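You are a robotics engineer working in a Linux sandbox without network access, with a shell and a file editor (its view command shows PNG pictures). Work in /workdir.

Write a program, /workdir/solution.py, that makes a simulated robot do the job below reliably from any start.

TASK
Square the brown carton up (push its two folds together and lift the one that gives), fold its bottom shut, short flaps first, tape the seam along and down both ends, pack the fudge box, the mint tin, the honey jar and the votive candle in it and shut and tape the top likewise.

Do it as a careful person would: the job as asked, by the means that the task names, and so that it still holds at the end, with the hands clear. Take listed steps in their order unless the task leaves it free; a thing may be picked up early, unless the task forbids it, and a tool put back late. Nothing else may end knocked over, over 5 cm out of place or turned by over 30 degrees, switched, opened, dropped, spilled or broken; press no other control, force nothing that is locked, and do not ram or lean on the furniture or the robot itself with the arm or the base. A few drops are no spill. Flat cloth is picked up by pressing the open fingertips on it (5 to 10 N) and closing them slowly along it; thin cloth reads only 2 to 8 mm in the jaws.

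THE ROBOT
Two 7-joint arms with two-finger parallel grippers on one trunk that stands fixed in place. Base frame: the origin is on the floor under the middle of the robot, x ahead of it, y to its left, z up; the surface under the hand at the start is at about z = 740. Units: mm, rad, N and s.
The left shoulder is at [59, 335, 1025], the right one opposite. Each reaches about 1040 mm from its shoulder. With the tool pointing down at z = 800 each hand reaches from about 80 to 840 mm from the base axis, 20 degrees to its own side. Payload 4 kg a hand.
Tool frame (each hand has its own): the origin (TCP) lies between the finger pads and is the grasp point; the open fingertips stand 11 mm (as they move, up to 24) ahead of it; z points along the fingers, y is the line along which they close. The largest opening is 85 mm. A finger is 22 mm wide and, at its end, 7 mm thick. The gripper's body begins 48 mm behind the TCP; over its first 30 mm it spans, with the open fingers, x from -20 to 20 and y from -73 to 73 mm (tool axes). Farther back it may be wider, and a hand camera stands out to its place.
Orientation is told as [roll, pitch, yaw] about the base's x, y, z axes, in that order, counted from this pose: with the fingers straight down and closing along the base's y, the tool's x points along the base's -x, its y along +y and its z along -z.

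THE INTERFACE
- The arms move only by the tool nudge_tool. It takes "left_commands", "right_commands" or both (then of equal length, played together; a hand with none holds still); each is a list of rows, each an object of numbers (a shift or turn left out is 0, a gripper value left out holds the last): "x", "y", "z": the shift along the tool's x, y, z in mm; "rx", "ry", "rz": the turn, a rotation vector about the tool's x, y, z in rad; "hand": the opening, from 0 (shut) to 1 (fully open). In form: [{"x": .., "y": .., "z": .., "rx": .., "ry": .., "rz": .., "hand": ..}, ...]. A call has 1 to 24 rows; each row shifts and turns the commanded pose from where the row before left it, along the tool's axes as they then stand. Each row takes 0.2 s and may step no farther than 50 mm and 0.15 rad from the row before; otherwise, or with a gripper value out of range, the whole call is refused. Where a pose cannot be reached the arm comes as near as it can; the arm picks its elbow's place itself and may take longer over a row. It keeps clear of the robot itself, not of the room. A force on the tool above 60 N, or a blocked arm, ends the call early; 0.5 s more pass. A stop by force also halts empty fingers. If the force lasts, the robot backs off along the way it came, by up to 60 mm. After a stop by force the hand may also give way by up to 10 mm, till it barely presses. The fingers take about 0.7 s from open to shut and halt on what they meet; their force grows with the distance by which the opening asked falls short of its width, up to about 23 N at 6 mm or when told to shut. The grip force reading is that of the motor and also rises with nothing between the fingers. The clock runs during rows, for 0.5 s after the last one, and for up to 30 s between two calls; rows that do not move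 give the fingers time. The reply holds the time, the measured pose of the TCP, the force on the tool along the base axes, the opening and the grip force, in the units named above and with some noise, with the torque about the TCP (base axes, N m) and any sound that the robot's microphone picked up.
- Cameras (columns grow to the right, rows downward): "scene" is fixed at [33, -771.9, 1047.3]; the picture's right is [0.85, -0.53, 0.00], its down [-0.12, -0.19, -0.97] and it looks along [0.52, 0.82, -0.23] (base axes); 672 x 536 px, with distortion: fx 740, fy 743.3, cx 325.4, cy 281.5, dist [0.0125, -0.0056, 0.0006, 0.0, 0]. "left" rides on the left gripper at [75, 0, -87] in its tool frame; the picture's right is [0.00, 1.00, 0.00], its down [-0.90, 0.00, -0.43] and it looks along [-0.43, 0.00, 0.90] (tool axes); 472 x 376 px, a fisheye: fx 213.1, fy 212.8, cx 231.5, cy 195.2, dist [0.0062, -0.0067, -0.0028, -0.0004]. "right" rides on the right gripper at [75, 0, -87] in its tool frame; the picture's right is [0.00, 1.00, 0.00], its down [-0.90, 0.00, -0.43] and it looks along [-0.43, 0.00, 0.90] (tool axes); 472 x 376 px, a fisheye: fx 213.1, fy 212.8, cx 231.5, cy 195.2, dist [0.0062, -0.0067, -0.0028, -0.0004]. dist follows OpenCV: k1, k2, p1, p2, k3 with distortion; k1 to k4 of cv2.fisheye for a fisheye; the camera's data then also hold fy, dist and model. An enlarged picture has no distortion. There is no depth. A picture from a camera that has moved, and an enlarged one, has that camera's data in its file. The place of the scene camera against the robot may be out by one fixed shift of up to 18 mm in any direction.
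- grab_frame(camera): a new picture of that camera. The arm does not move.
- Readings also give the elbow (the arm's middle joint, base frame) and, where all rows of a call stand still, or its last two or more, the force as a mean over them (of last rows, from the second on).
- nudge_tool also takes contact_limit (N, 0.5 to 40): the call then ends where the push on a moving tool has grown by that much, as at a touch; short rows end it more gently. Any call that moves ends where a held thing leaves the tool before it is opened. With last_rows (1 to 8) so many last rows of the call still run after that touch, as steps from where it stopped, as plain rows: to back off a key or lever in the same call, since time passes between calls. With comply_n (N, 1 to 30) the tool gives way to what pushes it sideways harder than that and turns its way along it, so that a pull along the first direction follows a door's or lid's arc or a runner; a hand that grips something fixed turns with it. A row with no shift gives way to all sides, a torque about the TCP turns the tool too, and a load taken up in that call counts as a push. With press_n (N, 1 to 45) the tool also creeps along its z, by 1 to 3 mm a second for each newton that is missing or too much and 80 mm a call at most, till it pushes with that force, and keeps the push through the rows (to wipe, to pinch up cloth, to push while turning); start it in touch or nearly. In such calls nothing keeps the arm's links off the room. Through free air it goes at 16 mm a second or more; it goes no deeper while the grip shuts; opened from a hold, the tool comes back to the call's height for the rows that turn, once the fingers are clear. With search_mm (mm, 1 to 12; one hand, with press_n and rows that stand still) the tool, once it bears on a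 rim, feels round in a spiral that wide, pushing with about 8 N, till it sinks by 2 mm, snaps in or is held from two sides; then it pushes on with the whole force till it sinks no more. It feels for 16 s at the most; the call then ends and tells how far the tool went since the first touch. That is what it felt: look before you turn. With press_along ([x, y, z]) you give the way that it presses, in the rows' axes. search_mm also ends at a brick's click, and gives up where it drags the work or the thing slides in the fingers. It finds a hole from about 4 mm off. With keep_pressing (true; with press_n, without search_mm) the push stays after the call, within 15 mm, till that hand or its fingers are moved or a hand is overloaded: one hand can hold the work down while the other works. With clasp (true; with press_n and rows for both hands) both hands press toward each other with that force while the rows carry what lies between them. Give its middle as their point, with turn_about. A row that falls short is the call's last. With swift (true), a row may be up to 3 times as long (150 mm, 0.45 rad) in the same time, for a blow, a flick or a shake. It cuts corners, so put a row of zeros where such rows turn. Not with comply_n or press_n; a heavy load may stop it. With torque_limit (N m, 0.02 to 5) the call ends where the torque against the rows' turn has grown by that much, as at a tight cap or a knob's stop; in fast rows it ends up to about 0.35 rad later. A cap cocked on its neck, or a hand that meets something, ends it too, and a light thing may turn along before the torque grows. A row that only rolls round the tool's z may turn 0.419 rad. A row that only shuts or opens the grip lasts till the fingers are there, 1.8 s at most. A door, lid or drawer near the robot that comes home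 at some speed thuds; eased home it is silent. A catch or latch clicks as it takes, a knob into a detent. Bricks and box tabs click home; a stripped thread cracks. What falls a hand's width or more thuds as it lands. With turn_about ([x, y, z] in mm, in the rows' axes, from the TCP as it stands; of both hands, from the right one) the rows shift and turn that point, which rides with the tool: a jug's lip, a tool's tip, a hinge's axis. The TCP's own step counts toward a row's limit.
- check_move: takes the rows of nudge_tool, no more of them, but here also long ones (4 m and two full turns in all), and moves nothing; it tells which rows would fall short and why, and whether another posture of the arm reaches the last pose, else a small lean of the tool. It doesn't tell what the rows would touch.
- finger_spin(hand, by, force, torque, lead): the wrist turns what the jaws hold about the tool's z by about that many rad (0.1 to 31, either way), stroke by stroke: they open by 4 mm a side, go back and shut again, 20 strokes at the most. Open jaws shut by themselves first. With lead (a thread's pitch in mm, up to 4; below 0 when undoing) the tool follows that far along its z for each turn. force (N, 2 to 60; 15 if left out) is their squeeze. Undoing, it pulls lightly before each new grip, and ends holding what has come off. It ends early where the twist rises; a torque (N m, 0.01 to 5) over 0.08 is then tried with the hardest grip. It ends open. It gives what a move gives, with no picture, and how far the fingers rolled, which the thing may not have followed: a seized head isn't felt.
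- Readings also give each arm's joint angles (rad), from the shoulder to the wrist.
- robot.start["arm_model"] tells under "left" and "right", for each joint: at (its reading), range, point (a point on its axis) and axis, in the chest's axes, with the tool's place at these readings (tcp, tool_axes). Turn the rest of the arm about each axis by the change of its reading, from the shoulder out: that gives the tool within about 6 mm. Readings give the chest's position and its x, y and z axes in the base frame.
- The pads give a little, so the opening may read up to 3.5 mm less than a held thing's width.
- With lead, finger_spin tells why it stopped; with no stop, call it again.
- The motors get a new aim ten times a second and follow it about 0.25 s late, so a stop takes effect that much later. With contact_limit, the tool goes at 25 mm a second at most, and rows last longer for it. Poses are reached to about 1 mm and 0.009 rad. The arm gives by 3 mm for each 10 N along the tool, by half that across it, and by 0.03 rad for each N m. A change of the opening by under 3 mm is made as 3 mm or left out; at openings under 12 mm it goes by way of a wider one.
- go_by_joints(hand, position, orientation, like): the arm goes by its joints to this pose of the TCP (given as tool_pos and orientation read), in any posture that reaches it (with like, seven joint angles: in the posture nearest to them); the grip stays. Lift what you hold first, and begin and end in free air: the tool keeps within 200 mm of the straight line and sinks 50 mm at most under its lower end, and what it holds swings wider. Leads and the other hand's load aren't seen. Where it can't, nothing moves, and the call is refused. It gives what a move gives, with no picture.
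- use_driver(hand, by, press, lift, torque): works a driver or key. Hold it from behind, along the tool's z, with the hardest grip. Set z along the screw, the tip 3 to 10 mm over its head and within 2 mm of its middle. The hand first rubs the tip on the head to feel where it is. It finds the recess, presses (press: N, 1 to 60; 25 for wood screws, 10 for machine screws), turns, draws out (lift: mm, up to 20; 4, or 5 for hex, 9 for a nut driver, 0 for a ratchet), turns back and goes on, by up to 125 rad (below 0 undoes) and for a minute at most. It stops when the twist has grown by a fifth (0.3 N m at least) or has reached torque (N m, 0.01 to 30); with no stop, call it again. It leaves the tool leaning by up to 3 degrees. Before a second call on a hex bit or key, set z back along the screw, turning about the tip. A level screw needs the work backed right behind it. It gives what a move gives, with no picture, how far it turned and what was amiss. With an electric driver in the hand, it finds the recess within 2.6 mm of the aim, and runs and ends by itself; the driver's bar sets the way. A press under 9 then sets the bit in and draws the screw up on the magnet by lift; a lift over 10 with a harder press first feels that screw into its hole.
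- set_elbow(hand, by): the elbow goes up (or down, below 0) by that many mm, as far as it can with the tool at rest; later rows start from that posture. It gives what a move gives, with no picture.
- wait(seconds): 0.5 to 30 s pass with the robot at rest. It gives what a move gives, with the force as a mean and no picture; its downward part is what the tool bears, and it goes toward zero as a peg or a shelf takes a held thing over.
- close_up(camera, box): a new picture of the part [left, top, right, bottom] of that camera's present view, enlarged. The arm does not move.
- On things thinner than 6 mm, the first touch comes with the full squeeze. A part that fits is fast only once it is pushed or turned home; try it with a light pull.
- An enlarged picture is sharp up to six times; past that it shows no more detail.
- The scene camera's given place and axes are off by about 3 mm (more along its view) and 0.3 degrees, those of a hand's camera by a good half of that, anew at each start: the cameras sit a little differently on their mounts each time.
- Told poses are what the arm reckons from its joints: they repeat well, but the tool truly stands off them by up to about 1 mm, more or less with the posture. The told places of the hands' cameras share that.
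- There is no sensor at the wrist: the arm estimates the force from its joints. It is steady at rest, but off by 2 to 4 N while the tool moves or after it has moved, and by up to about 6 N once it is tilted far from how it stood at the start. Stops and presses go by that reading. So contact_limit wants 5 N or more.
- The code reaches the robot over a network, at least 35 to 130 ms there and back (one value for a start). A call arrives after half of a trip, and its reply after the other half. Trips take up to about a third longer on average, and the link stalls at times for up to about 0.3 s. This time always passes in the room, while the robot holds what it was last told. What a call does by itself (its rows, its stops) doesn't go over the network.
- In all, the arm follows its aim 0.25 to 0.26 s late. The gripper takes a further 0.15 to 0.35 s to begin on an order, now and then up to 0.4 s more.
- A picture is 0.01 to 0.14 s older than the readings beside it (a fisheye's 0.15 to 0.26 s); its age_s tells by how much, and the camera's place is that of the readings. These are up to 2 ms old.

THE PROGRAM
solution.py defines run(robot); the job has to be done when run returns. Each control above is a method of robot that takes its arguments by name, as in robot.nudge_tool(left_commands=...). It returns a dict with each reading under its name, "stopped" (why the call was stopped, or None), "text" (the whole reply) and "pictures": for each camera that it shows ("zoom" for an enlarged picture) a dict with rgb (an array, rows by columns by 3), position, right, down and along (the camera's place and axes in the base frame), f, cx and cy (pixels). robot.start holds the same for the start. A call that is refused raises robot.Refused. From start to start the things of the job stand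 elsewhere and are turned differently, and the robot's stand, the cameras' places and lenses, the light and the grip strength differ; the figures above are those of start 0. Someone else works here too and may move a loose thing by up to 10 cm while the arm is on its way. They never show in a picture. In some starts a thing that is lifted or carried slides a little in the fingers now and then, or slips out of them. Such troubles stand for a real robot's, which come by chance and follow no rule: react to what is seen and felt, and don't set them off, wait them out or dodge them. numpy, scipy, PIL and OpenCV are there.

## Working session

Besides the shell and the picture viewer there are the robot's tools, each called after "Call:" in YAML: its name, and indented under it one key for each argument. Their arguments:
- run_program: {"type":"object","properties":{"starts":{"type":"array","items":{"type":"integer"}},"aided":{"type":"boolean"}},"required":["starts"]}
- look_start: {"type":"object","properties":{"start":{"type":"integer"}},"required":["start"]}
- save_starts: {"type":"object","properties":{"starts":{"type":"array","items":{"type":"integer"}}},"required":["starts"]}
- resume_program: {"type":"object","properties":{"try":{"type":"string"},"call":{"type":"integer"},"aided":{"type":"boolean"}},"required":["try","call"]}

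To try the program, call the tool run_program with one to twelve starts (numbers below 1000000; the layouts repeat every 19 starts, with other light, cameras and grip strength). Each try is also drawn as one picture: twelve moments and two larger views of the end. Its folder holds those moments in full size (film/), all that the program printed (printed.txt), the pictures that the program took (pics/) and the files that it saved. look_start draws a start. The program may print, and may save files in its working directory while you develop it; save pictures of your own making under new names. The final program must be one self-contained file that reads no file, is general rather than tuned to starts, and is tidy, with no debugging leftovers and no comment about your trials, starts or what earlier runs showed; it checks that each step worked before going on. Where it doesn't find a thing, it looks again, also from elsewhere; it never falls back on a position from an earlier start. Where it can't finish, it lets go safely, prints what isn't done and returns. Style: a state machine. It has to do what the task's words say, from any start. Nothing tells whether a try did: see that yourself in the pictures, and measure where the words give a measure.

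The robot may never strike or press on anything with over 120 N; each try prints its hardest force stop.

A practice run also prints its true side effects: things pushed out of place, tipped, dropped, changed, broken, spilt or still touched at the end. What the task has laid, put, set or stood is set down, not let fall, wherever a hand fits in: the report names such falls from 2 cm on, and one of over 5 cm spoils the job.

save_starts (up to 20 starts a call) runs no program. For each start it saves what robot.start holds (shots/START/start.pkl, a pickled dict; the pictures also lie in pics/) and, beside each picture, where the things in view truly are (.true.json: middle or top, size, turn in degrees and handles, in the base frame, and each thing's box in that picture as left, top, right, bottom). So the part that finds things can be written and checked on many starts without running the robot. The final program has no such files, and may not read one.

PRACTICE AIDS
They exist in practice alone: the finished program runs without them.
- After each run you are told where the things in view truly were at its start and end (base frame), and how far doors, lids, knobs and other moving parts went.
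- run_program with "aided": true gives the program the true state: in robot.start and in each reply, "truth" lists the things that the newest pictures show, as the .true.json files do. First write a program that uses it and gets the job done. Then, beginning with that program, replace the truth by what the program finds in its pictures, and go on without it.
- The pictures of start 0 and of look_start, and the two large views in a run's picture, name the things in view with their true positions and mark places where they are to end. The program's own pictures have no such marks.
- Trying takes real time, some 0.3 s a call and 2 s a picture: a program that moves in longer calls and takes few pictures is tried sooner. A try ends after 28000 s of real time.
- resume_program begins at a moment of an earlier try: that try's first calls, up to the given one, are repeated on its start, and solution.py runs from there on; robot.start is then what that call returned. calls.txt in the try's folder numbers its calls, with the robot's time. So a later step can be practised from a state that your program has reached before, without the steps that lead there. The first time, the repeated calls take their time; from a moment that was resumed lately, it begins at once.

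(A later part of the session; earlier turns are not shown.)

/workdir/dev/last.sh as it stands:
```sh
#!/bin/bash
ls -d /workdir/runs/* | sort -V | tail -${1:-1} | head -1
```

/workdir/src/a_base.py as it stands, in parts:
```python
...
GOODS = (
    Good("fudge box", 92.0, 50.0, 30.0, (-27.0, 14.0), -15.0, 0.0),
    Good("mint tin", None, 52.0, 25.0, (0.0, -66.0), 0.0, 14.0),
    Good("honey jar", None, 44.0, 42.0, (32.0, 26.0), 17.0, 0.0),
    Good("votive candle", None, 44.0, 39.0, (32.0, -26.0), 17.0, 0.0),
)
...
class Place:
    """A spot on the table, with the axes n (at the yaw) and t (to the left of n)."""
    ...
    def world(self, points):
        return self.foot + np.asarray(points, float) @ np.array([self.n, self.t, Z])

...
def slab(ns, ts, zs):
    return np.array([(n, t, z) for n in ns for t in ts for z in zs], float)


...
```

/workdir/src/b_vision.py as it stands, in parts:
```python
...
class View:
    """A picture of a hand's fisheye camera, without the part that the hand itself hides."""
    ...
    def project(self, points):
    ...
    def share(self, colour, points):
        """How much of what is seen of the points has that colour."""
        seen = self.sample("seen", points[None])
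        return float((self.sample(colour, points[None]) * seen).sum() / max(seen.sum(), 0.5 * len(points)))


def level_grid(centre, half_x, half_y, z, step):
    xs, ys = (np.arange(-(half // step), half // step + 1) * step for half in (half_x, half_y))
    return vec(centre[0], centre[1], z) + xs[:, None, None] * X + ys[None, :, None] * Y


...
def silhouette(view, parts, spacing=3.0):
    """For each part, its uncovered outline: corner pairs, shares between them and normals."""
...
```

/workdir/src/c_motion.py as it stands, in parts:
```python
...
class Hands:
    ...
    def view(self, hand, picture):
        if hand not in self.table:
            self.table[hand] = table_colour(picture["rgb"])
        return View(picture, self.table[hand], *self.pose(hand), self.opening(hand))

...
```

```bash
cd /workdir; d=$(dev/last.sh); echo $d; cut -c1-260 $d/log.txt
```

```text
/workdir/runs/047_start0
STATE tape bottom call 43 carton [ 443.7 -197.4    4.8] station [ 440. -200.    0.]
 #44 t108 take_gun:1034  L F[2 1 -0] e[0 0 -0] g85 q[-0.2 0.2 -0.8 1.6 0.1 1.4 -0.6] R F[-1 1 1] e[0 -0 0] g55 q[-0.6 0.5 -0.1 1.5 0.0 1.1 -2.0] C(442 -197 866) y5 t90 bb=50 fb=51 lb=90 rb=92 rw=87
 #46 pic right C(442 -197 866) y5 t90 bb=50 fb=51 lb=90 rb=92 rw=87
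   fit gun_shape [ 529.  -511.    36.5] s0.65 d [0.5 0.5 0.2]
 #47 t110 take_gun:1043  R F[0 2 -1] e[0 0 0] g55 q[-0.6 0.7 -0.1 1.7 0.1 0.8 -2.0] C(442 -197 866) y5 t90 fb=51 lb=90 rb=92 rw=87
 #48 t112 take_gun:1044  R F[2 -0 0] e[-1 0 -0] g55 q[-0.5 0.8 -0.0 1.7 0.0 0.7 -2.0] C(442 -197 866) y5 t90 fb=51 lb=90 rb=92 rw=87
 #49 t114 take_gun:1046  R F[3 -0 -0] e[-1 0 -0] g22 q[-0.5 0.8 -0.0 1.7 0.0 0.7 -2.0] C(442 -197 866) y5 t90 fb=51 lb=90 rb=92 rw=87
 #51 t117 take_gun:1050  R F[1 0 -6] e[-0 0 -0] g22 q[-0.5 0.5 -0.0 1.6 0.0 1.1 -2.0] C(442 -197 866) y5 t90 bb=50 fb=51 lb=90 rb=92 rw=87
 #52 t123 take_gun:1051  R F[1 -1 -4] e[0 -0 0] g22 q[-0.8 0.4 -0.5 1.1 0.2 1.7 0.0] C(442 -197 866) y5 t90 bb=50 fb=51 lb=90 rb=92 rw=87
 #53 t124 take_gun:1051  R F[1 -2 -5] e[0 -0 0] g22 q[-0.8 0.4 -0.6 1.1 0.2 1.7 0.3] C(442 -197 866) y5 t90 bb=50 fb=51 lb=90 rb=92 rw=87
 #54 t126 measure_gun:1075  L F[-0 3 -1] e[-2 0 -2] g85 q[0.1 0.6 -1.1 1.8 -0.4 0.1 -0.6] R F[4 -2 -6] e[-0 0 -1] g22 q[-1.2 -0.1 -0.4 2.1 -0.9 0.8 1.4] C(442 -197 866) y5 t90 bb=50 fb=51 lb=90 rb=92 rw=87
 #56 pic left C(442 -197 866) y5 t90 bb=50 fb=51 lb=90 rb=92 rw=87
   fit held_gun_shape [-56.7  17.4  59.6  44.7] s0.53 d [0.5 0.8 0.4 0.2]
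 #57 t132 lay_tape:1107  L F[-1 -2 2] e[-0 -0 1] g75 q[0.5 0.8 -0.8 1.1 0.4 1.2 0.3] R F[-0 1 -1] e[-0 0 0] g22 q[-1.4 0.8 -0.4 1.7 -0.9 1.3 1.3] C(442 -197 866) y5 t90 bb=50 fb=51 lb=90 rb=92 rw=87
 #58 t136 lay_tape:1110  L F[-0 2 15] e[1 -0 11] g26 q[0.4 0.8 -0.8 1.2 0.5 1.0 0.3] C(442 -196 866) y5 t90 bb=90 fb=90 lb=90 rb=92 rw=87
 #59 t137 lay_tape:1113  R F[1 -1 2] e[0 -0 0] g22 q[-1.4 0.7 -0.4 1.8 -0.9 1.2 1.3] C(442 -196 866) y5 t90 bb=90 fb=90 lb=90 rb=92 rw=87
 #60 t138 lay_tape:1114  R F[0 -5 1] e[-1 -4 0] g22 q[-1.4 0.7 -0.4 1.9 -1.0 1.2 1.3] C(442 -196 866) y5 t90 bb=90 fb=90 lb=90 rb=92 rw=87 
    TXT heard: rip
 #61 t140 lay_tape:1115  R F[-1 -4 0] e[-0 -3 0] g22 q[-1.4 0.6 -0.4 1.8 -1.0 1.3 1.2] C(442 -196 866) y5 t90 bb=90 fb=90 lb=90 rb=92 rw=87 
    TXT heard: rip
 #62 t144 lay_tape:1116  R F[-2 -0 6] e[-1 -0 1] g22 q[-1.2 -0.2 -0.5 2.1 -1.0 1.1 1.1] C(442 -196 866) y5 t90 bb=90 fb=90 lb=90 rb=92 rw=87 
    TXT heard: rip, rip
 #63 t148 lay_tape:1118  L F[2 -0 -0] e[1 -0 1] g0 q[0.1 1.3 -1.3 0.8 0.2 1.4 1.5] C(442 -196 866) y5 t90 bb=90 fb=90 lb=90 rb=92 rw=87
 #64 t149 lay_tape:1119  L F[2 1 15] e[1 0 11] g0 q[0.1 1.4 -1.3 0.8 0.2 1.4 1.5] C(442 -196 866) y5 t90 bb=90 fb=90 lb=90 rb=92 rw=87
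 #65 t155 lay_tape:1120  R F[-1 1 6] e[-1 -0 2] g22 q[-1.0 -0.7 -1.1 1.8 -0.4 0.9 -0.1] C(444 -196 866) y5 t90 bb=90 fb=90 lb=90 rb=92 rw=87 
    TXT heard: rip, rip, rip, rip
 #66 t163 lay_tape:1121  R F[-1 4 2] e[-0 -0 1] g22 q[-1.5 -0.7 -2.6 1.2 0.7 1.4 -0.8] C(444 -196 866) y5 t90 bb=90 fb=90 lb=90 rb=92 rw=87
 #67 t164 lay_tape:1123  R F[-2 8 3] e[-2 4 2] g23 q[-1.5 -0.7 -2.6 1.3 0.7 1.4 -0.9] C(444 -198 866) y5 t90 bb=90 fb=90 lb=90 rb=92 rw=87 
    TXT heard: rip
 #68 t166 lay_tape:1124  R F[-0 8 4] e[-2 3 2] g23 q[-1.6 -0.8 -2.6 1.4 0.7 1.4 -1.0] C(444 -198 866) y5 t90 bb=90 fb=90 lb=90 rb=92 rw=87 
    TXT heard: rip
 #69 t169 lay_tape:1125  R F[-1 2 1] e[-1 0 1] g22 q[-1.5 -0.4 -2.5 1.6 0.7 1.1 -1.1] C(444 -198 866) y5 t90 bb=90 fb=90 lb=90 rb=92 rw=87
 #70 t172 lay_tape:1126  R F[-1 0 1] e[-1 -0 0] g22 q[-1.6 0.8 -2.4 1.7 0.9 1.3 -0.7] C(444 -198 866) y5 t90 bb=90 fb=90 lb=90 rb=92 rw=87 
    TXT heard: snap
 #71 t173 lay_tape:1127  L F[2 0 -2] e[2 -0 0] g0 q[0.1 1.3 -1.4 0.7 0.2 1.5 1.5] C(443 -196 866) y5 t90 bb=90 fb=90 lb=90 rb=92 rw=87
 #72 t178 return_gun:1055  R F[-5 4 1] e[-1 -0 0] g22 q[-0.8 0.6 -0.9 0.9 0.5 1.8 -1.9] C(443 -196 866) y5 t90 bb=90 fb=90 lb=90 rb=92 rw=87
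 #73 t180 return_gun:1055  R F[-5 3 2] e[-1 0 0] g22 q[-0.9 0.7 -0.8 1.4 0.5 1.3 -2.5] C(443 -196 866) y5 t90 bb=90 fb=90 lb=90 rb=92 rw=87
 #74 t184 return_gun:1056  R F[-5 1 6] e[-1 1 1] g22 q[-0.9 0.9 -0.7 1.7 0.7 0.8 -2.6] C(443 -196 866) y5 t90 bb=90 fb=90 lb=90 rb=92 rw=87
 #75 t185 return_gun:1058  R F[-4 2 6] e[-1 1 0] g55 q[-0.9 0.9 -0.6 1.7 0.7 0.8 -2.6] C(443 -196 866) y5 t90 bb=90 fb=90 lb=90 rb=92 rw=87
 #77 t188 return_gun:1059  R F[-5 2 7] e[-0 1 1] g55 q[-1.0 0.6 -0.9 1.2 0.4 1.6 -2.3] C(443 -196 866) y5 t90 bb=90 fb=90 lb=90 rb=92 rw=87
STATE check_tape bottom call 77 carton [ 443.7 -197.4    4.8] station [ 440. -200.    0.]
 #78 t192 locate:788  L F[2 -2 -1] e[3 1 2] g85 q[-0.1 0.2 -0.7 1.6 0.1 1.4 -0.6] R F[-3 1 6] e[0 1 2] g85 q[-0.7 0.5 -1.6 1.7 0.5 1.4 -1.0] C(443 -196 866) y5 t90 bb=90 fb=90 lb=90 rb=92 rw=87
 #80 pic right C(443 -196 866) y5 t90 bb=90 fb=90 lb=90 rb=92 rw=87
   fit roof_shape [ 445.1 -197.3    3.7   80.5   80.2] s0.80 d [0.2 0.3 0.2 1.3 1.2]
STATE turn_over bottom call 80 carton [ 445.1 -197.3    3.7] station [ 440. -200.    0.]
 #81 t197 turn_over:959  L F[0 3 -1] e[-1 1 -1] g0 q[-0.6 1.5 -1.2 2.1 -0.8 -0.1 0.9] R F[-0 -1 2] e[-1 0 -1] g0 q[-1.3 1.8 -1.6 1.5 0.6 1.4 -0.1] C(443 -196 866) y5 t90 bb=90 fb=90 lb=90 rb=92 rw=87
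 #82 t198 squeeze:903  L F[-1 9 2] e[0 3 1] g0 q[-0.5 1.6 -1.3 2.1 -0.8 -0.2 0.9] R F[0 -9 0] e[2 -5 0] g0 q[-1.3 1.8 -1.6 1.6 0.6 1.3 -0.2] C(444 -198 866) y5 t90 bb=90 fb=90 lb=90 rb=92 rw=87
 #83 t201 turn_over:961  L F[-2 12 -2] e[1 4 0] g0 q[-0.6 1.8 -1.4 2.1 -0.6 0.0 0.9] R F[2 -11 -0] e[2 -7 0] g0 q[-1.3 1.9 -1.7 1.5 0.4 1.4 -0.1] C(444 -199 958) y5 t90 bb=90 fb=90 lb=90 rb=92 rw=87
 #84 t206 turn_over:962  L F[1 11 -2] e[2 5 -0] g0 q[-0.5 1.4 -1.0 2.0 -1.4 0.5 -1.6] R F[-0 -12 -1] e[0 -6 -0] g0 q[-1.2 1.3 -0.8 1.6 -0.5 1.4 -2.4] C(442 -200 892) y-2 t89 bb=90 fb=90 lb=90 rb=90 rw=87
 #85 t208 turn_over:963  L F[1 8 0] e[0 4 -1] g0 q[-0.3 1.3 -1.0 2.0 -1.5 0.3 -1.6] R F[-1 -6 0] e[0 -4 -1] g0 q[-1.1 1.2 -0.7 1.7 -0.3 1.1 -2.4] C(441 -200 807) y-1 t88 bb=90 fb=90 lb=90 rb=90 rw=87
 #86 t209 turn_over:964  L F[-1 9 -0] e[1 4 0] g0 q[-0.3 1.3 -1.0 2.0 -1.6 0.3 -1.6] R F[-2 -9 -0] e[-0 -4 1] g0 q[-1.1 1.2 -0.7 1.7 -0.3 1.1 -2.4] C(442 -200 794) y-1 t89 bb=90 fb=90 lb=90 rb=90 rw=87
 #87 t211 turn_over:966  L F[0 -2 0] e[-0 1 1] g0 q[-0.4 1.2 -0.9 2.0 -1.4 0.4 -1.8] R F[-0 2 -1] e[-0 -1 1] g0 q[-1.1 1.2 -0.7 1.6 -0.3 1.2 -2.4] C(440 -200 792) y-1 t90 bt=1 rw=87
 #88 t212 turn_over:967  L F[1 -0 -0] e[-1 -0 2] g0 q[-0.5 0.7 -0.9 2.0 -1.1 0.7 -2.4] R F[-0 -1 -2] e[-0 -0 1] g0 q[-1.2 0.9 -0.8 1.5 -0.4 1.5 -2.6] C(440 -200 792) y-1 t90 bt=1 rw=87
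 #89 t218 locate:788  L F[-0 -2 1] e[0 -1 2] g85 q[-0.4 0.3 -1.2 1.6 0.3 1.4 -0.8] R F[0 2 -2] e[0 -0 2] g85 q[-0.7 0.5 -1.6 1.8 0.5 1.4 -1.0] C(440 -200 792) y-1 t90 bt=1 rw=87
 #91 pic right C(440 -200 792) y-1 t90 bt=1 rw=87
   fit open_shape [ 443.1 -200.9   -1.1    2.5] s0.96 d [0.2 0.3 0.2 0.5]
STATE pack top call 91 carton [ 443.1 -200.9   -1.1] station [ 440. -200.    0.]
 #92 t222 pick:1182  L F[0 1 1] e[3 -1 2] g85 q[-1.5 0.2 -1.0 1.6 0.2 1.4 0.5] C(440 -200 792) y-1 t90 bt=1 rw=87
 #93 t225 pick:1183  R F[2 -1 1] e[1 -0 0] g85 q[0.4 1.1 -0.9 1.0 0.8 1.4 -1.5]  y-1 t90 bt=1
 #95 pic right  y-1 t90 bt=1
   fit good_shape [535.   69.7 -25.3] s0.97 d [0.4 0.3 0.6]
 #96 t228 pick:1197  R F[-1 1 2] e[-0 -0 -1] g72 q[0.4 1.1 -0.9 1.1 0.8 1.3 -1.6]  y-1 t90 bt=1
 #97 t230 pick:1198  R F[-4 -0 0] e[-0 0 -1] g72 q[0.4 1.2 -0.8 1.1 0.8 1.2 -1.6]  y-1 t90 bt=1
 #98 t232 pick:1200  R F[-4 1 -1] e[-0 0 -1] g50 q[0.4 1.2 -0.8 1.1 0.8 1.2 -1.6]  y-1 t90 bt=1
 #100 t235 pick:1204  R F[-4 2 -1] e[-0 0 -1] g50 q[0.4 1.0 -0.9 0.8 0.7 1.7 -1.5]  y-1 t90 bt=1
 #101 t237 pack:1218  R F[-3 2 -0] e[-1 -0 -1] g50 q[-0.2 0.5 -0.9 1.5 0.2 1.5 -2.3] C(440 -200 792) y-1 t90 bt=1 rw=87
 #103 pic right C(440 -200 792) y-1 t90 bt=1 rw=87
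   fit open_shape [ 442.8 -202.4   -1.4    3.1] s0.70 d [0.3 0.3 0.3 0.5]
 #104 t239 pack:1225  R F[-0 -0 -0] e[-0 0 -1] g50 q[-0.2 0.6 -0.8 1.6 0.3 1.4 -2.3] C(440 -200 792) y-1 t90 bt=1 rw=87
 #105 t247 pack:1226  R F[-2 2 3] e[-1 0 0] g50 q[-0.1 0.9 -0.7 1.8 0.5 0.9 -2.4] C(440 -200 792) y-1 t90 bt=1 rw=87
 #106 t248 pack:1229  R F[-0 2 2] e[-0 0 0] g58 q[-0.1 0.9 -0.7 1.8 0.5 0.9 -2.4] C(440 -200 792) y-1 t90 bt=1 rw=87
 #108 t252 pack:1230  R F[-2 0 1] e[0 -0 0] g58 q[-0.2 0.5 -0.9 1.5 0.2 1.5 -2.3] C(438 -200 792) y-1 t90 rw=87
 #110 pic right C(438 -200 792) y-1 t90 rw=87
STATE pack top call 110 carton [ 442.8 -202.4   -1.4] station [ 440. -200.    0.]
 #111 t255 pick:1182  L F[-0 0 0] e[0 1 1] g85 q[-1.6 0.2 -1.0 1.6 0.2 1.4 0.5] C(438 -200 792) y-1 t90 rw=87
 #112 t259 pick:1183  R F[-1 1 0] e[1 1 1] g85 q[0.4 1.1 -1.2 1.3 1.0 1.4 -0.7]  y-1 t90 
 #114 pic right  y-1 t90 
   fit good_shape [407.6 100.2   2.6] s0.94 d [ 0.5  0.5 10.6]
 #115 t261 pick:1197  R F[2 -0 0] e[-1 0 -1] g74 q[0.4 1.1 -1.1 1.4 1.0 1.3 -0.8] C(438 -200 792) y-1 t90 rw=87
 #116 t264 pick:1198  R F[2 0 0] e[-1 1 -1] g74 q[0.4 1.2 -1.1 1.4 1.1 1.2 -0.8] C(438 -200 792) y-1 t90 rw=87
 #117 t266 pick:1200  R F[1 1 1] e[-1 0 -0] g52 q[0.4 1.2 -1.1 1.4 1.1 1.2 -0.8] C(438 -200 792) y-1 t90 rw=87
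 #119 t269 pick:1204  R F[2 1 -2] e[-0 0 -0] g52 q[0.4 0.9 -1.3 1.1 0.9 1.6 -0.7]  y-1 t90 
 #120 t272 pack:1218  R F[0 3 1] e[-1 0 -2] g52 q[-0.5 0.8 -1.6 1.7 0.9 1.8 0.4] C(438 -200 792) y-1 t90 rw=87
 #122 pic right C(438 -200 792) y-1 t90 rw=87
   fit open_shape [ 438.2 -203.1   -1.2    0.8] s0.87 d [0.3 0.6 0.3 0.7]
 #123 t274 pack:1225  R F[1 -1 -1] e[0 0 0] g52 q[-0.5 0.9 -1.6 1.8 1.0 1.7 0.3] C(438 -200 792) y-1 t90 rw=87
 #124 t283 pack:1226  R F[1 -0 -0] e[0 -1 1] g52 q[-0.4 1.2 -1.3 2.0 1.3 1.4 0.1] C(438 -200 792) y-1 t90 rw=87
 #125 t284 pack:1229  R F[1 -0 -0] e[0 -1 1] g61 q[-0.4 1.2 -1.3 2.0 1.3 1.4 0.1] C(438 -200 792) y-1 t90 rw=87
 #127 t287 pack:1230  R F[2 -1 -2] e[-0 -1 1] g61 q[-0.5 0.8 -1.6 1.7 0.9 1.8 0.4] C(438 -200 792) y-1 t90 rw=87
 #129 pic right C(438 -200 792) y-1 t90 rw=87
STATE pack top call 129 carton [ 438.2 -203.1   -1.2] station [ 440. -200.    0.]
 #130 t291 pick:1182  R F[1 -1 -2] e[-1 -2 -1] g85 q[-1.7 0.7 -1.8 1.6 0.7 1.7 -0.1]  y-1 t90 rw=87
 #131 t295 pick:1183  L F[0 -1 -1] e[-3 -1 -2] g85 q[-0.2 0.7 -0.9 1.8 0.6 1.0 -0.7] C(438 -200 792) y-1 t90 rw=87
 #133 pic left C(438 -200 792) y-1 t90 rw=87
   fit good_shape [460.1 184.    0.8] s0.97 d [ 0.5  0.3 10.9]
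 #134 t297 pick:1197  L F[-0 2 1] e[-0 0 -0] g66 q[-0.2 0.7 -0.8 1.9 0.7 0.8 -0.7] C(438 -200 792) y-1 t90 rw=87
 #135 t300 pick:1198  L F[-0 1 2] e[0 -0 -1] g66 q[-0.1 0.8 -0.7 1.9 0.8 0.7 -0.8] C(438 -200 792) y-1 t90 rw=87
 #136 t301 pick:1200  L F[0 1 2] e[0 0 -0] g43 q[-0.1 0.8 -0.7 1.9 0.8 0.7 -0.8] C(438 -200 792) y-1 t90 rw=87
 #138 t304 pick:1204  L F[1 1 -1] e[-1 -1 0] g43 q[-0.3 0.5 -1.0 1.6 0.4 1.3 -0.5] C(438 -200 792) y-1 t90 rw=87
 #139 t307 pack:1218  L F[-2 2 -1] e[-3 -1 -2] g43 q[0.7 0.9 -1.0 0.9 1.0 1.6 0.2] C(438 -200 792) y-1 t90 rw=87
 #141 pic left C(438 -200 792) y-1 t90 rw=87
   fit open_shape [ 439.7 -200.1   -2.     3.9] s0.78 d [0.3 0.3 0.3 0.5]
 #142 t309 pack:1225  L F[0 -0 2] e[0 -1 3] g43 q[0.6 0.9 -1.0 1.0 1.0 1.5 0.2] C(438 -200 792) y-1 t90 rw=87
 #143 t317 pack:1226  L F[1 -2 0] e[1 1 0] g43 q[0.6 1.1 -0.9 1.2 1.2 1.1 -0.0] C(440 -200 792) y-2 t90 ft=-1 rw=87
 #144 t318 pack:1229  L F[-0 -2 0] e[1 1 -0] g52 q[0.6 1.1 -0.9 1.2 1.2 1.1 -0.0] C(443 -199 792) y-2 t90 ft=-1 rw=87
 #146 t322 pack:1230  L F[-1 -0 1] e[1 0 1] g52 q[0.7 0.9 -1.0 0.9 1.0 1.6 0.3] C(444 -199 792) y-3 t90 ft=-1 rw=87
 #148 pic left C(444 -199 792) y-3 t90 ft=-1 rw=87
STATE pack top call 148 carton [ 439.7 -200.1   -2. ] station [ 440. -200.    0.]
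 #149 t324 pick:1182  R F[-1 -2 -1] e[-0 0 0] g85 q[-1.7 0.7 -1.8 1.6 0.7 1.7 -0.1] C(444 -199 792) y-3 t90 ft=-1 rw=87
 #150 t327 pick:1183  L F[1 -2 1] e[3 -0 2] g85 q[-0.2 0.8 -0.9 1.5 0.7 1.1 -0.6] C(444 -199 792) y-3 t90 ft=-1 rw=87
 #152 pic left C(444 -199 792) y-3 t90 ft=-1 rw=87
   fit good_shape [540.6 175.   -2.1] s0.99 d [ 0.5  0.4 11.5]
 #153 t329 pick:1197  L F[0 0 1] e[0 1 -1] g66 q[-0.1 0.9 -0.8 1.6 0.7 1.0 -0.6] C(444 -199 792) y-3 t90 ft=-1 rw=87
 #154 t332 pick:1198  L F[-0 0 0] e[1 1 -0] g66 q[-0.1 1.0 -0.8 1.6 0.8 0.9 -0.7] C(444 -199 792) y-3 t90 ft=-1 rw=87
 #155 t333 pick:1200  L F[1 1 1] e[0 1 -0] g0 q[-0.1 0.9 -0.8 1.6 0.8 0.9 -0.7] C(444 -199 792) y-3 t90 ft=-1 rw=87
SETBACK Setback('the fingers did not shut on the votive candle')
```

View /workdir/runs/047_start0/film.png

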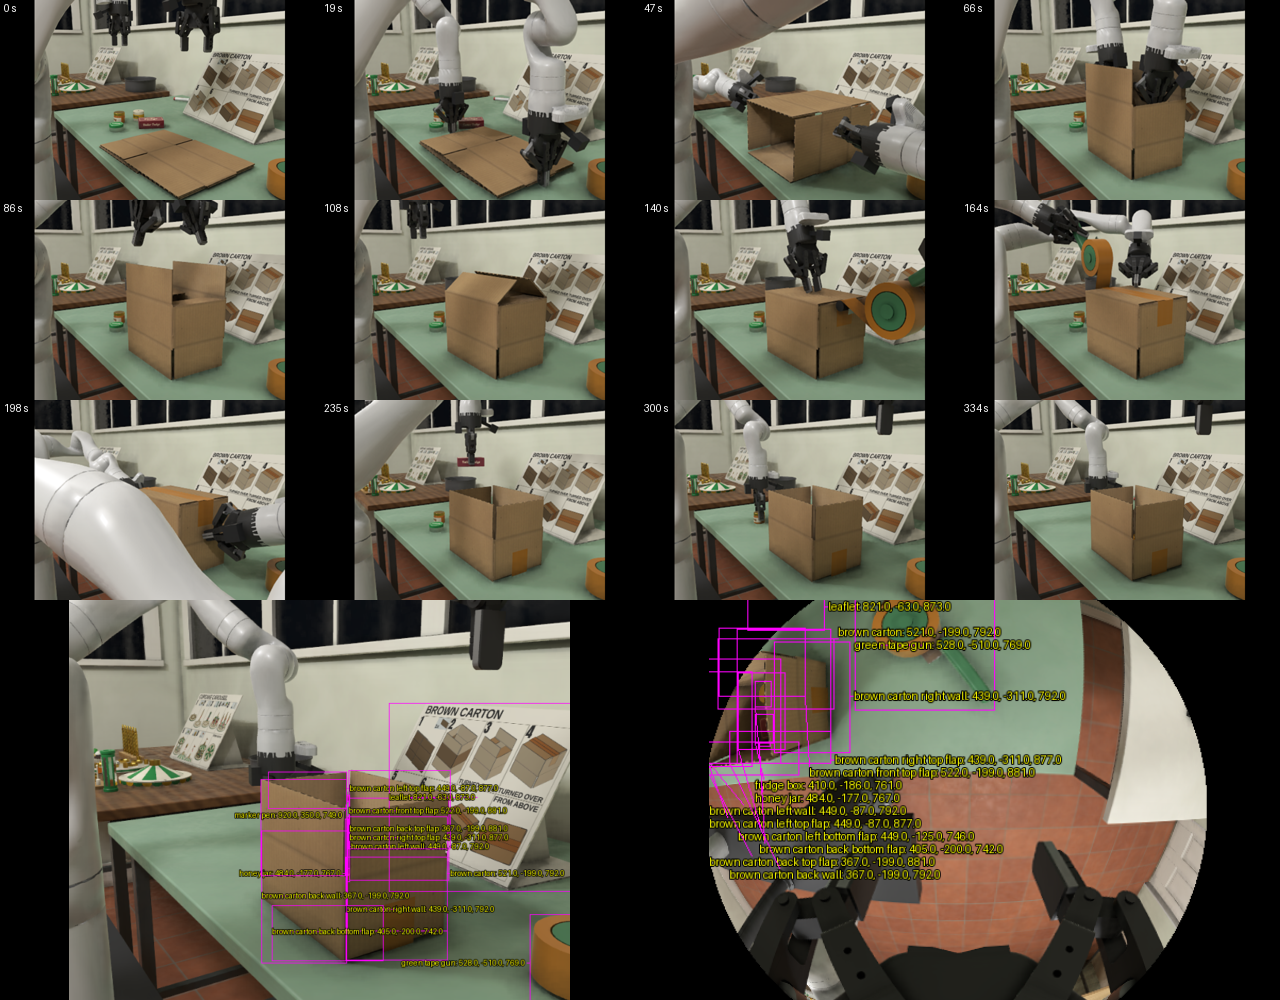

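```bash
cd /workdir; tail -3 runs/047_start0/calls.txt | cut -c1-200; cat > dev/va.py <<'EOF'
# offline helpers: load saved views
import sys,pickle,glob
exec(open('/workdir/src/a_base.py').read()+open('/workdir/src/b_vision.py').read())
from PIL import Image
np.set_printoptions(precision=2,suppress=True,linewidth=200)
def load(run,call,hand=None):
    f=glob.glob('/workdir/runs/%03d_*/v_%03d_%s.pkl'%(run,call,hand or '*'))[0]
    return loadf(f)
def loadf(f):
    pic,tab,p,R,o,both,T=pickle.load(open(f,'rb')); v=View(pic,tab,p,R,o); v.both,v.T,v.pose,v.opening=both,T,(p,R),o
    return v
def draw(view,parts=(),scale=2,pts=()):
    im=(view.picture['rgb']*(0.5+0.5*view.layers['seen'][...,None])).astype(np.uint8); im=cv2.resize(im,None,fx=scale,fy=scale,interpolation=cv2.INTER_CUBIC)
    for ps in parts:
        for (P,_),(a,b,s,n) in zip(ps,silhouette(view,ps)):
            for u,v in view.project(P[a]*(1-s)+P[b]*s): cv2.circle(im,(int((u+.5)*scale),int((v+.5)*scale)),0,(255,0,255),1)
    for P in pts:
        for u,v in view.project(P): cv2.circle(im,(int((u+.5)*scale),int((v+.5)*scale)),0,(0,255,255),1)
    return im
def save(ims,cols,name='/workdir/pics/m.png'):
    ims=list(ims); ims+=[ims[0]*0]*(-len(ims)%cols)
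    Image.fromarray(np.vstack([np.hstack(ims[i:i+cols]) for i in range(0,len(ims),cols)])).save(name)
EOF
cd dev; python3 -c "
from va import *
save([draw(load(47,c),scale=1) for c in (80,103,110,129,148,152)],3)"
```

```text
154 331.5 s nudge_tool
155 333.2 s nudge_tool
156 334.3 s wait
```

View /workdir/pics/m.png

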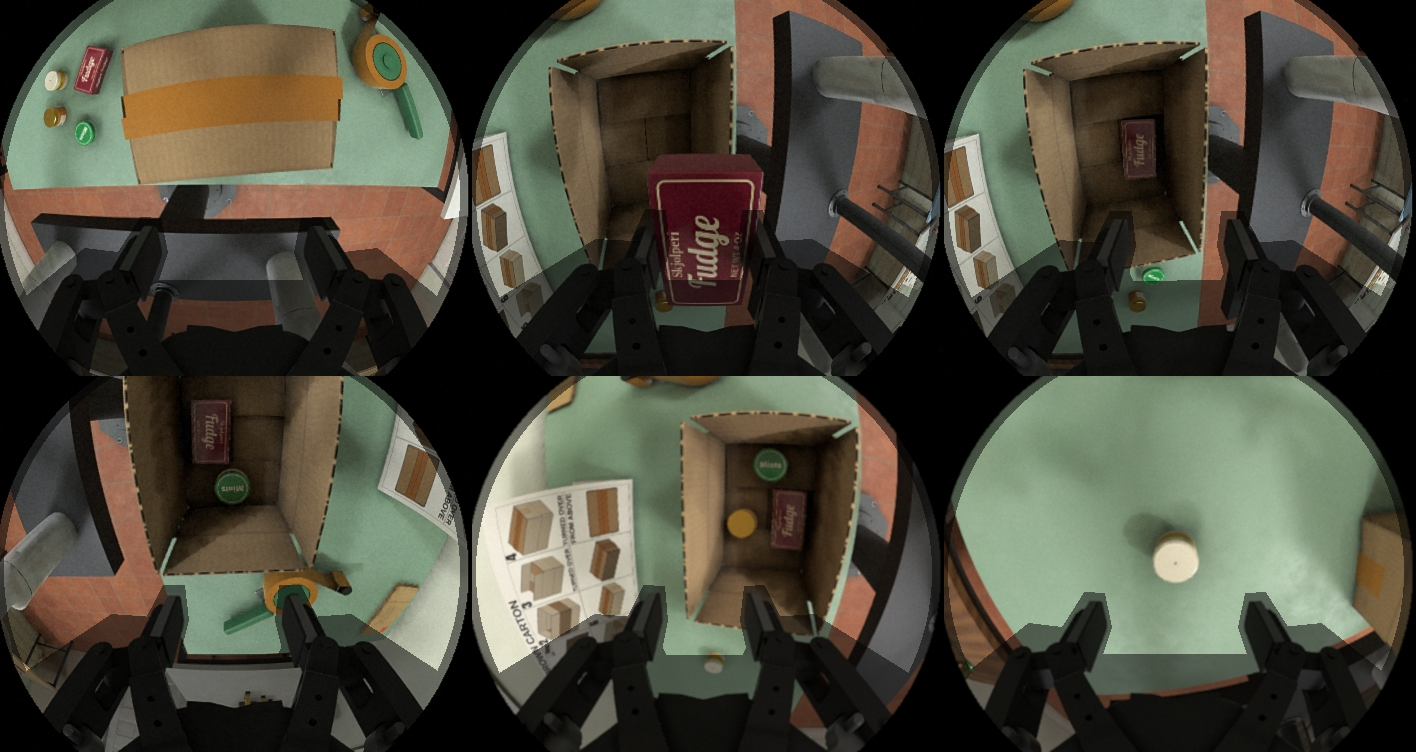

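```bash
cd /workdir/dev; python3 -c "
from va import *
for c in (110,129,148):
    v=load(47,c); T=v.T
    for g in GOODS:
        if g.name in T and T[g.name]['centre'][1]<-80:
            p=np.array(T[g.name]['centre'],float); p[2]+=g.height/2
            G=level_grid(p,14,14,p[2],2).reshape(-1,3); px=np.round(v.project(G)).astype(int); r=v.ratios[px[:,1],px[:,0]]
            print(c,g.name,np.percentile(r,[20,50,80],axis=0).T.tolist().__repr__()[:0],np.median(r,axis=0),r.std(axis=0),'own %.2f card %.2f'%(v.share(g.name,G),v.share('card',G)))
    for n,t in((0,90),(50,-80),(50,80),(-55,-60)):
        G=level_grid((440+n,-200+t),8,8,747,2).reshape(-1,3); px=np.round(v.project(G)).astype(int); r=v.ratios[px[:,1],px[:,0]]
        print(c,'floor',np.median(r,axis=0),r.std(axis=0),'card %.2f'%v.share('card',G),[round(v.share(g.name,G),2) for g in GOODS])
v=load(47,80); P=Place(443,-196,5)
for ns in((-18,-10,0,10,18),(-60,-40,40,60)):
    G=P.world(slab(ns,range(-105,106,5),(920,))); px=np.round(v.project(G)).astype(int); r=v.ratios[px[:,1],px[:,0]]
    print(np.median(r,axis=0),r.std(axis=0),v.share('tape',G),v.share('card',G))
"
```

```text
110 fudge box  [ 0.52 -0.   -1.19] [0.11 0.06 0.27] own 0.85 card 0.35
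110 floor [ 0.45  0.31 -1.68] [0.02 0.05 0.07] card 1.00 [0.0, 0.0, 0.0, 0.0]
110 floor [ 0.42  0.2  -1.3 ] [0.03 0.07 0.12] card 1.00 [0.0, 0.0, 0.0, 0.0]
110 floor [ 0.42  0.31 -1.49] [0.03 0.06 0.07] card 1.00 [0.0, 0.0, 0.01, 0.0]
110 floor [ 0.51  0.48 -1.91] [0.04 0.08 0.09] card 0.71 [0.0, 0.0, 0.0, 0.0]
129 fudge box  [ 0.53 -0.01 -1.26] [0.18 0.07 0.35] own 0.84 card 0.29
129 mint tin  [-0.29  0.35 -0.91] [0.18 0.16 0.19] own 0.25 card 0.01
129 floor [ 0.43  0.3  -1.55] [0.03 0.05 0.08] card 1.00 [0.0, 0.0, 0.0, 0.0]
129 floor [ 0.42  0.21 -1.43] [0.04 0.1  0.18] card 0.99 [0.0, 0.0, 0.0, 0.0]
129 floor [ 0.42  0.25 -1.27] [0.02 0.04 0.03] card 1.00 [0.0, 0.0, 0.0, 0.0]
129 floor [ 0.48  0.41 -2.12] [0.05 0.07 0.08] card 0.19 [0.0, 0.0, 0.0, 0.0]
148 fudge box  [ 0.55  0.01 -1.27] [0.13 0.05 0.3 ] own 0.82 card 0.33
148 mint tin  [-0.16  0.29 -0.92] [0.19 0.1  0.15] own 0.34 card 0.00
148 honey jar  [ 0.46  0.85 -0.54] [0.01 0.05 0.09] own 1.00 card 0.02
148 floor [ 0.46  0.35 -1.68] [0.02 0.04 0.08] card 1.00 [0.0, 0.0, 0.0, 0.0]
148 floor [ 0.45  0.32 -1.58] [0.03 0.07 0.14] card 1.00 [0.0, 0.0, 0.0, 0.0]
148 floor [ 0.42  0.25 -1.2 ] [0.02 0.05 0.09] card 1.00 [0.0, 0.0, 0.0, 0.0]
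148 floor [ 0.48  0.4  -1.95] [0.02 0.04 0.1 ] card 0.54 [0.0, 0.0, 0.0, 0.0]
[ 0.58  0.62 -0.43] [0.01 0.04 0.1 ] 1.0 0.8861337900161743
[ 0.38  0.17 -0.3 ] [0.01 0.02 0.13] 0.0 1.0
```

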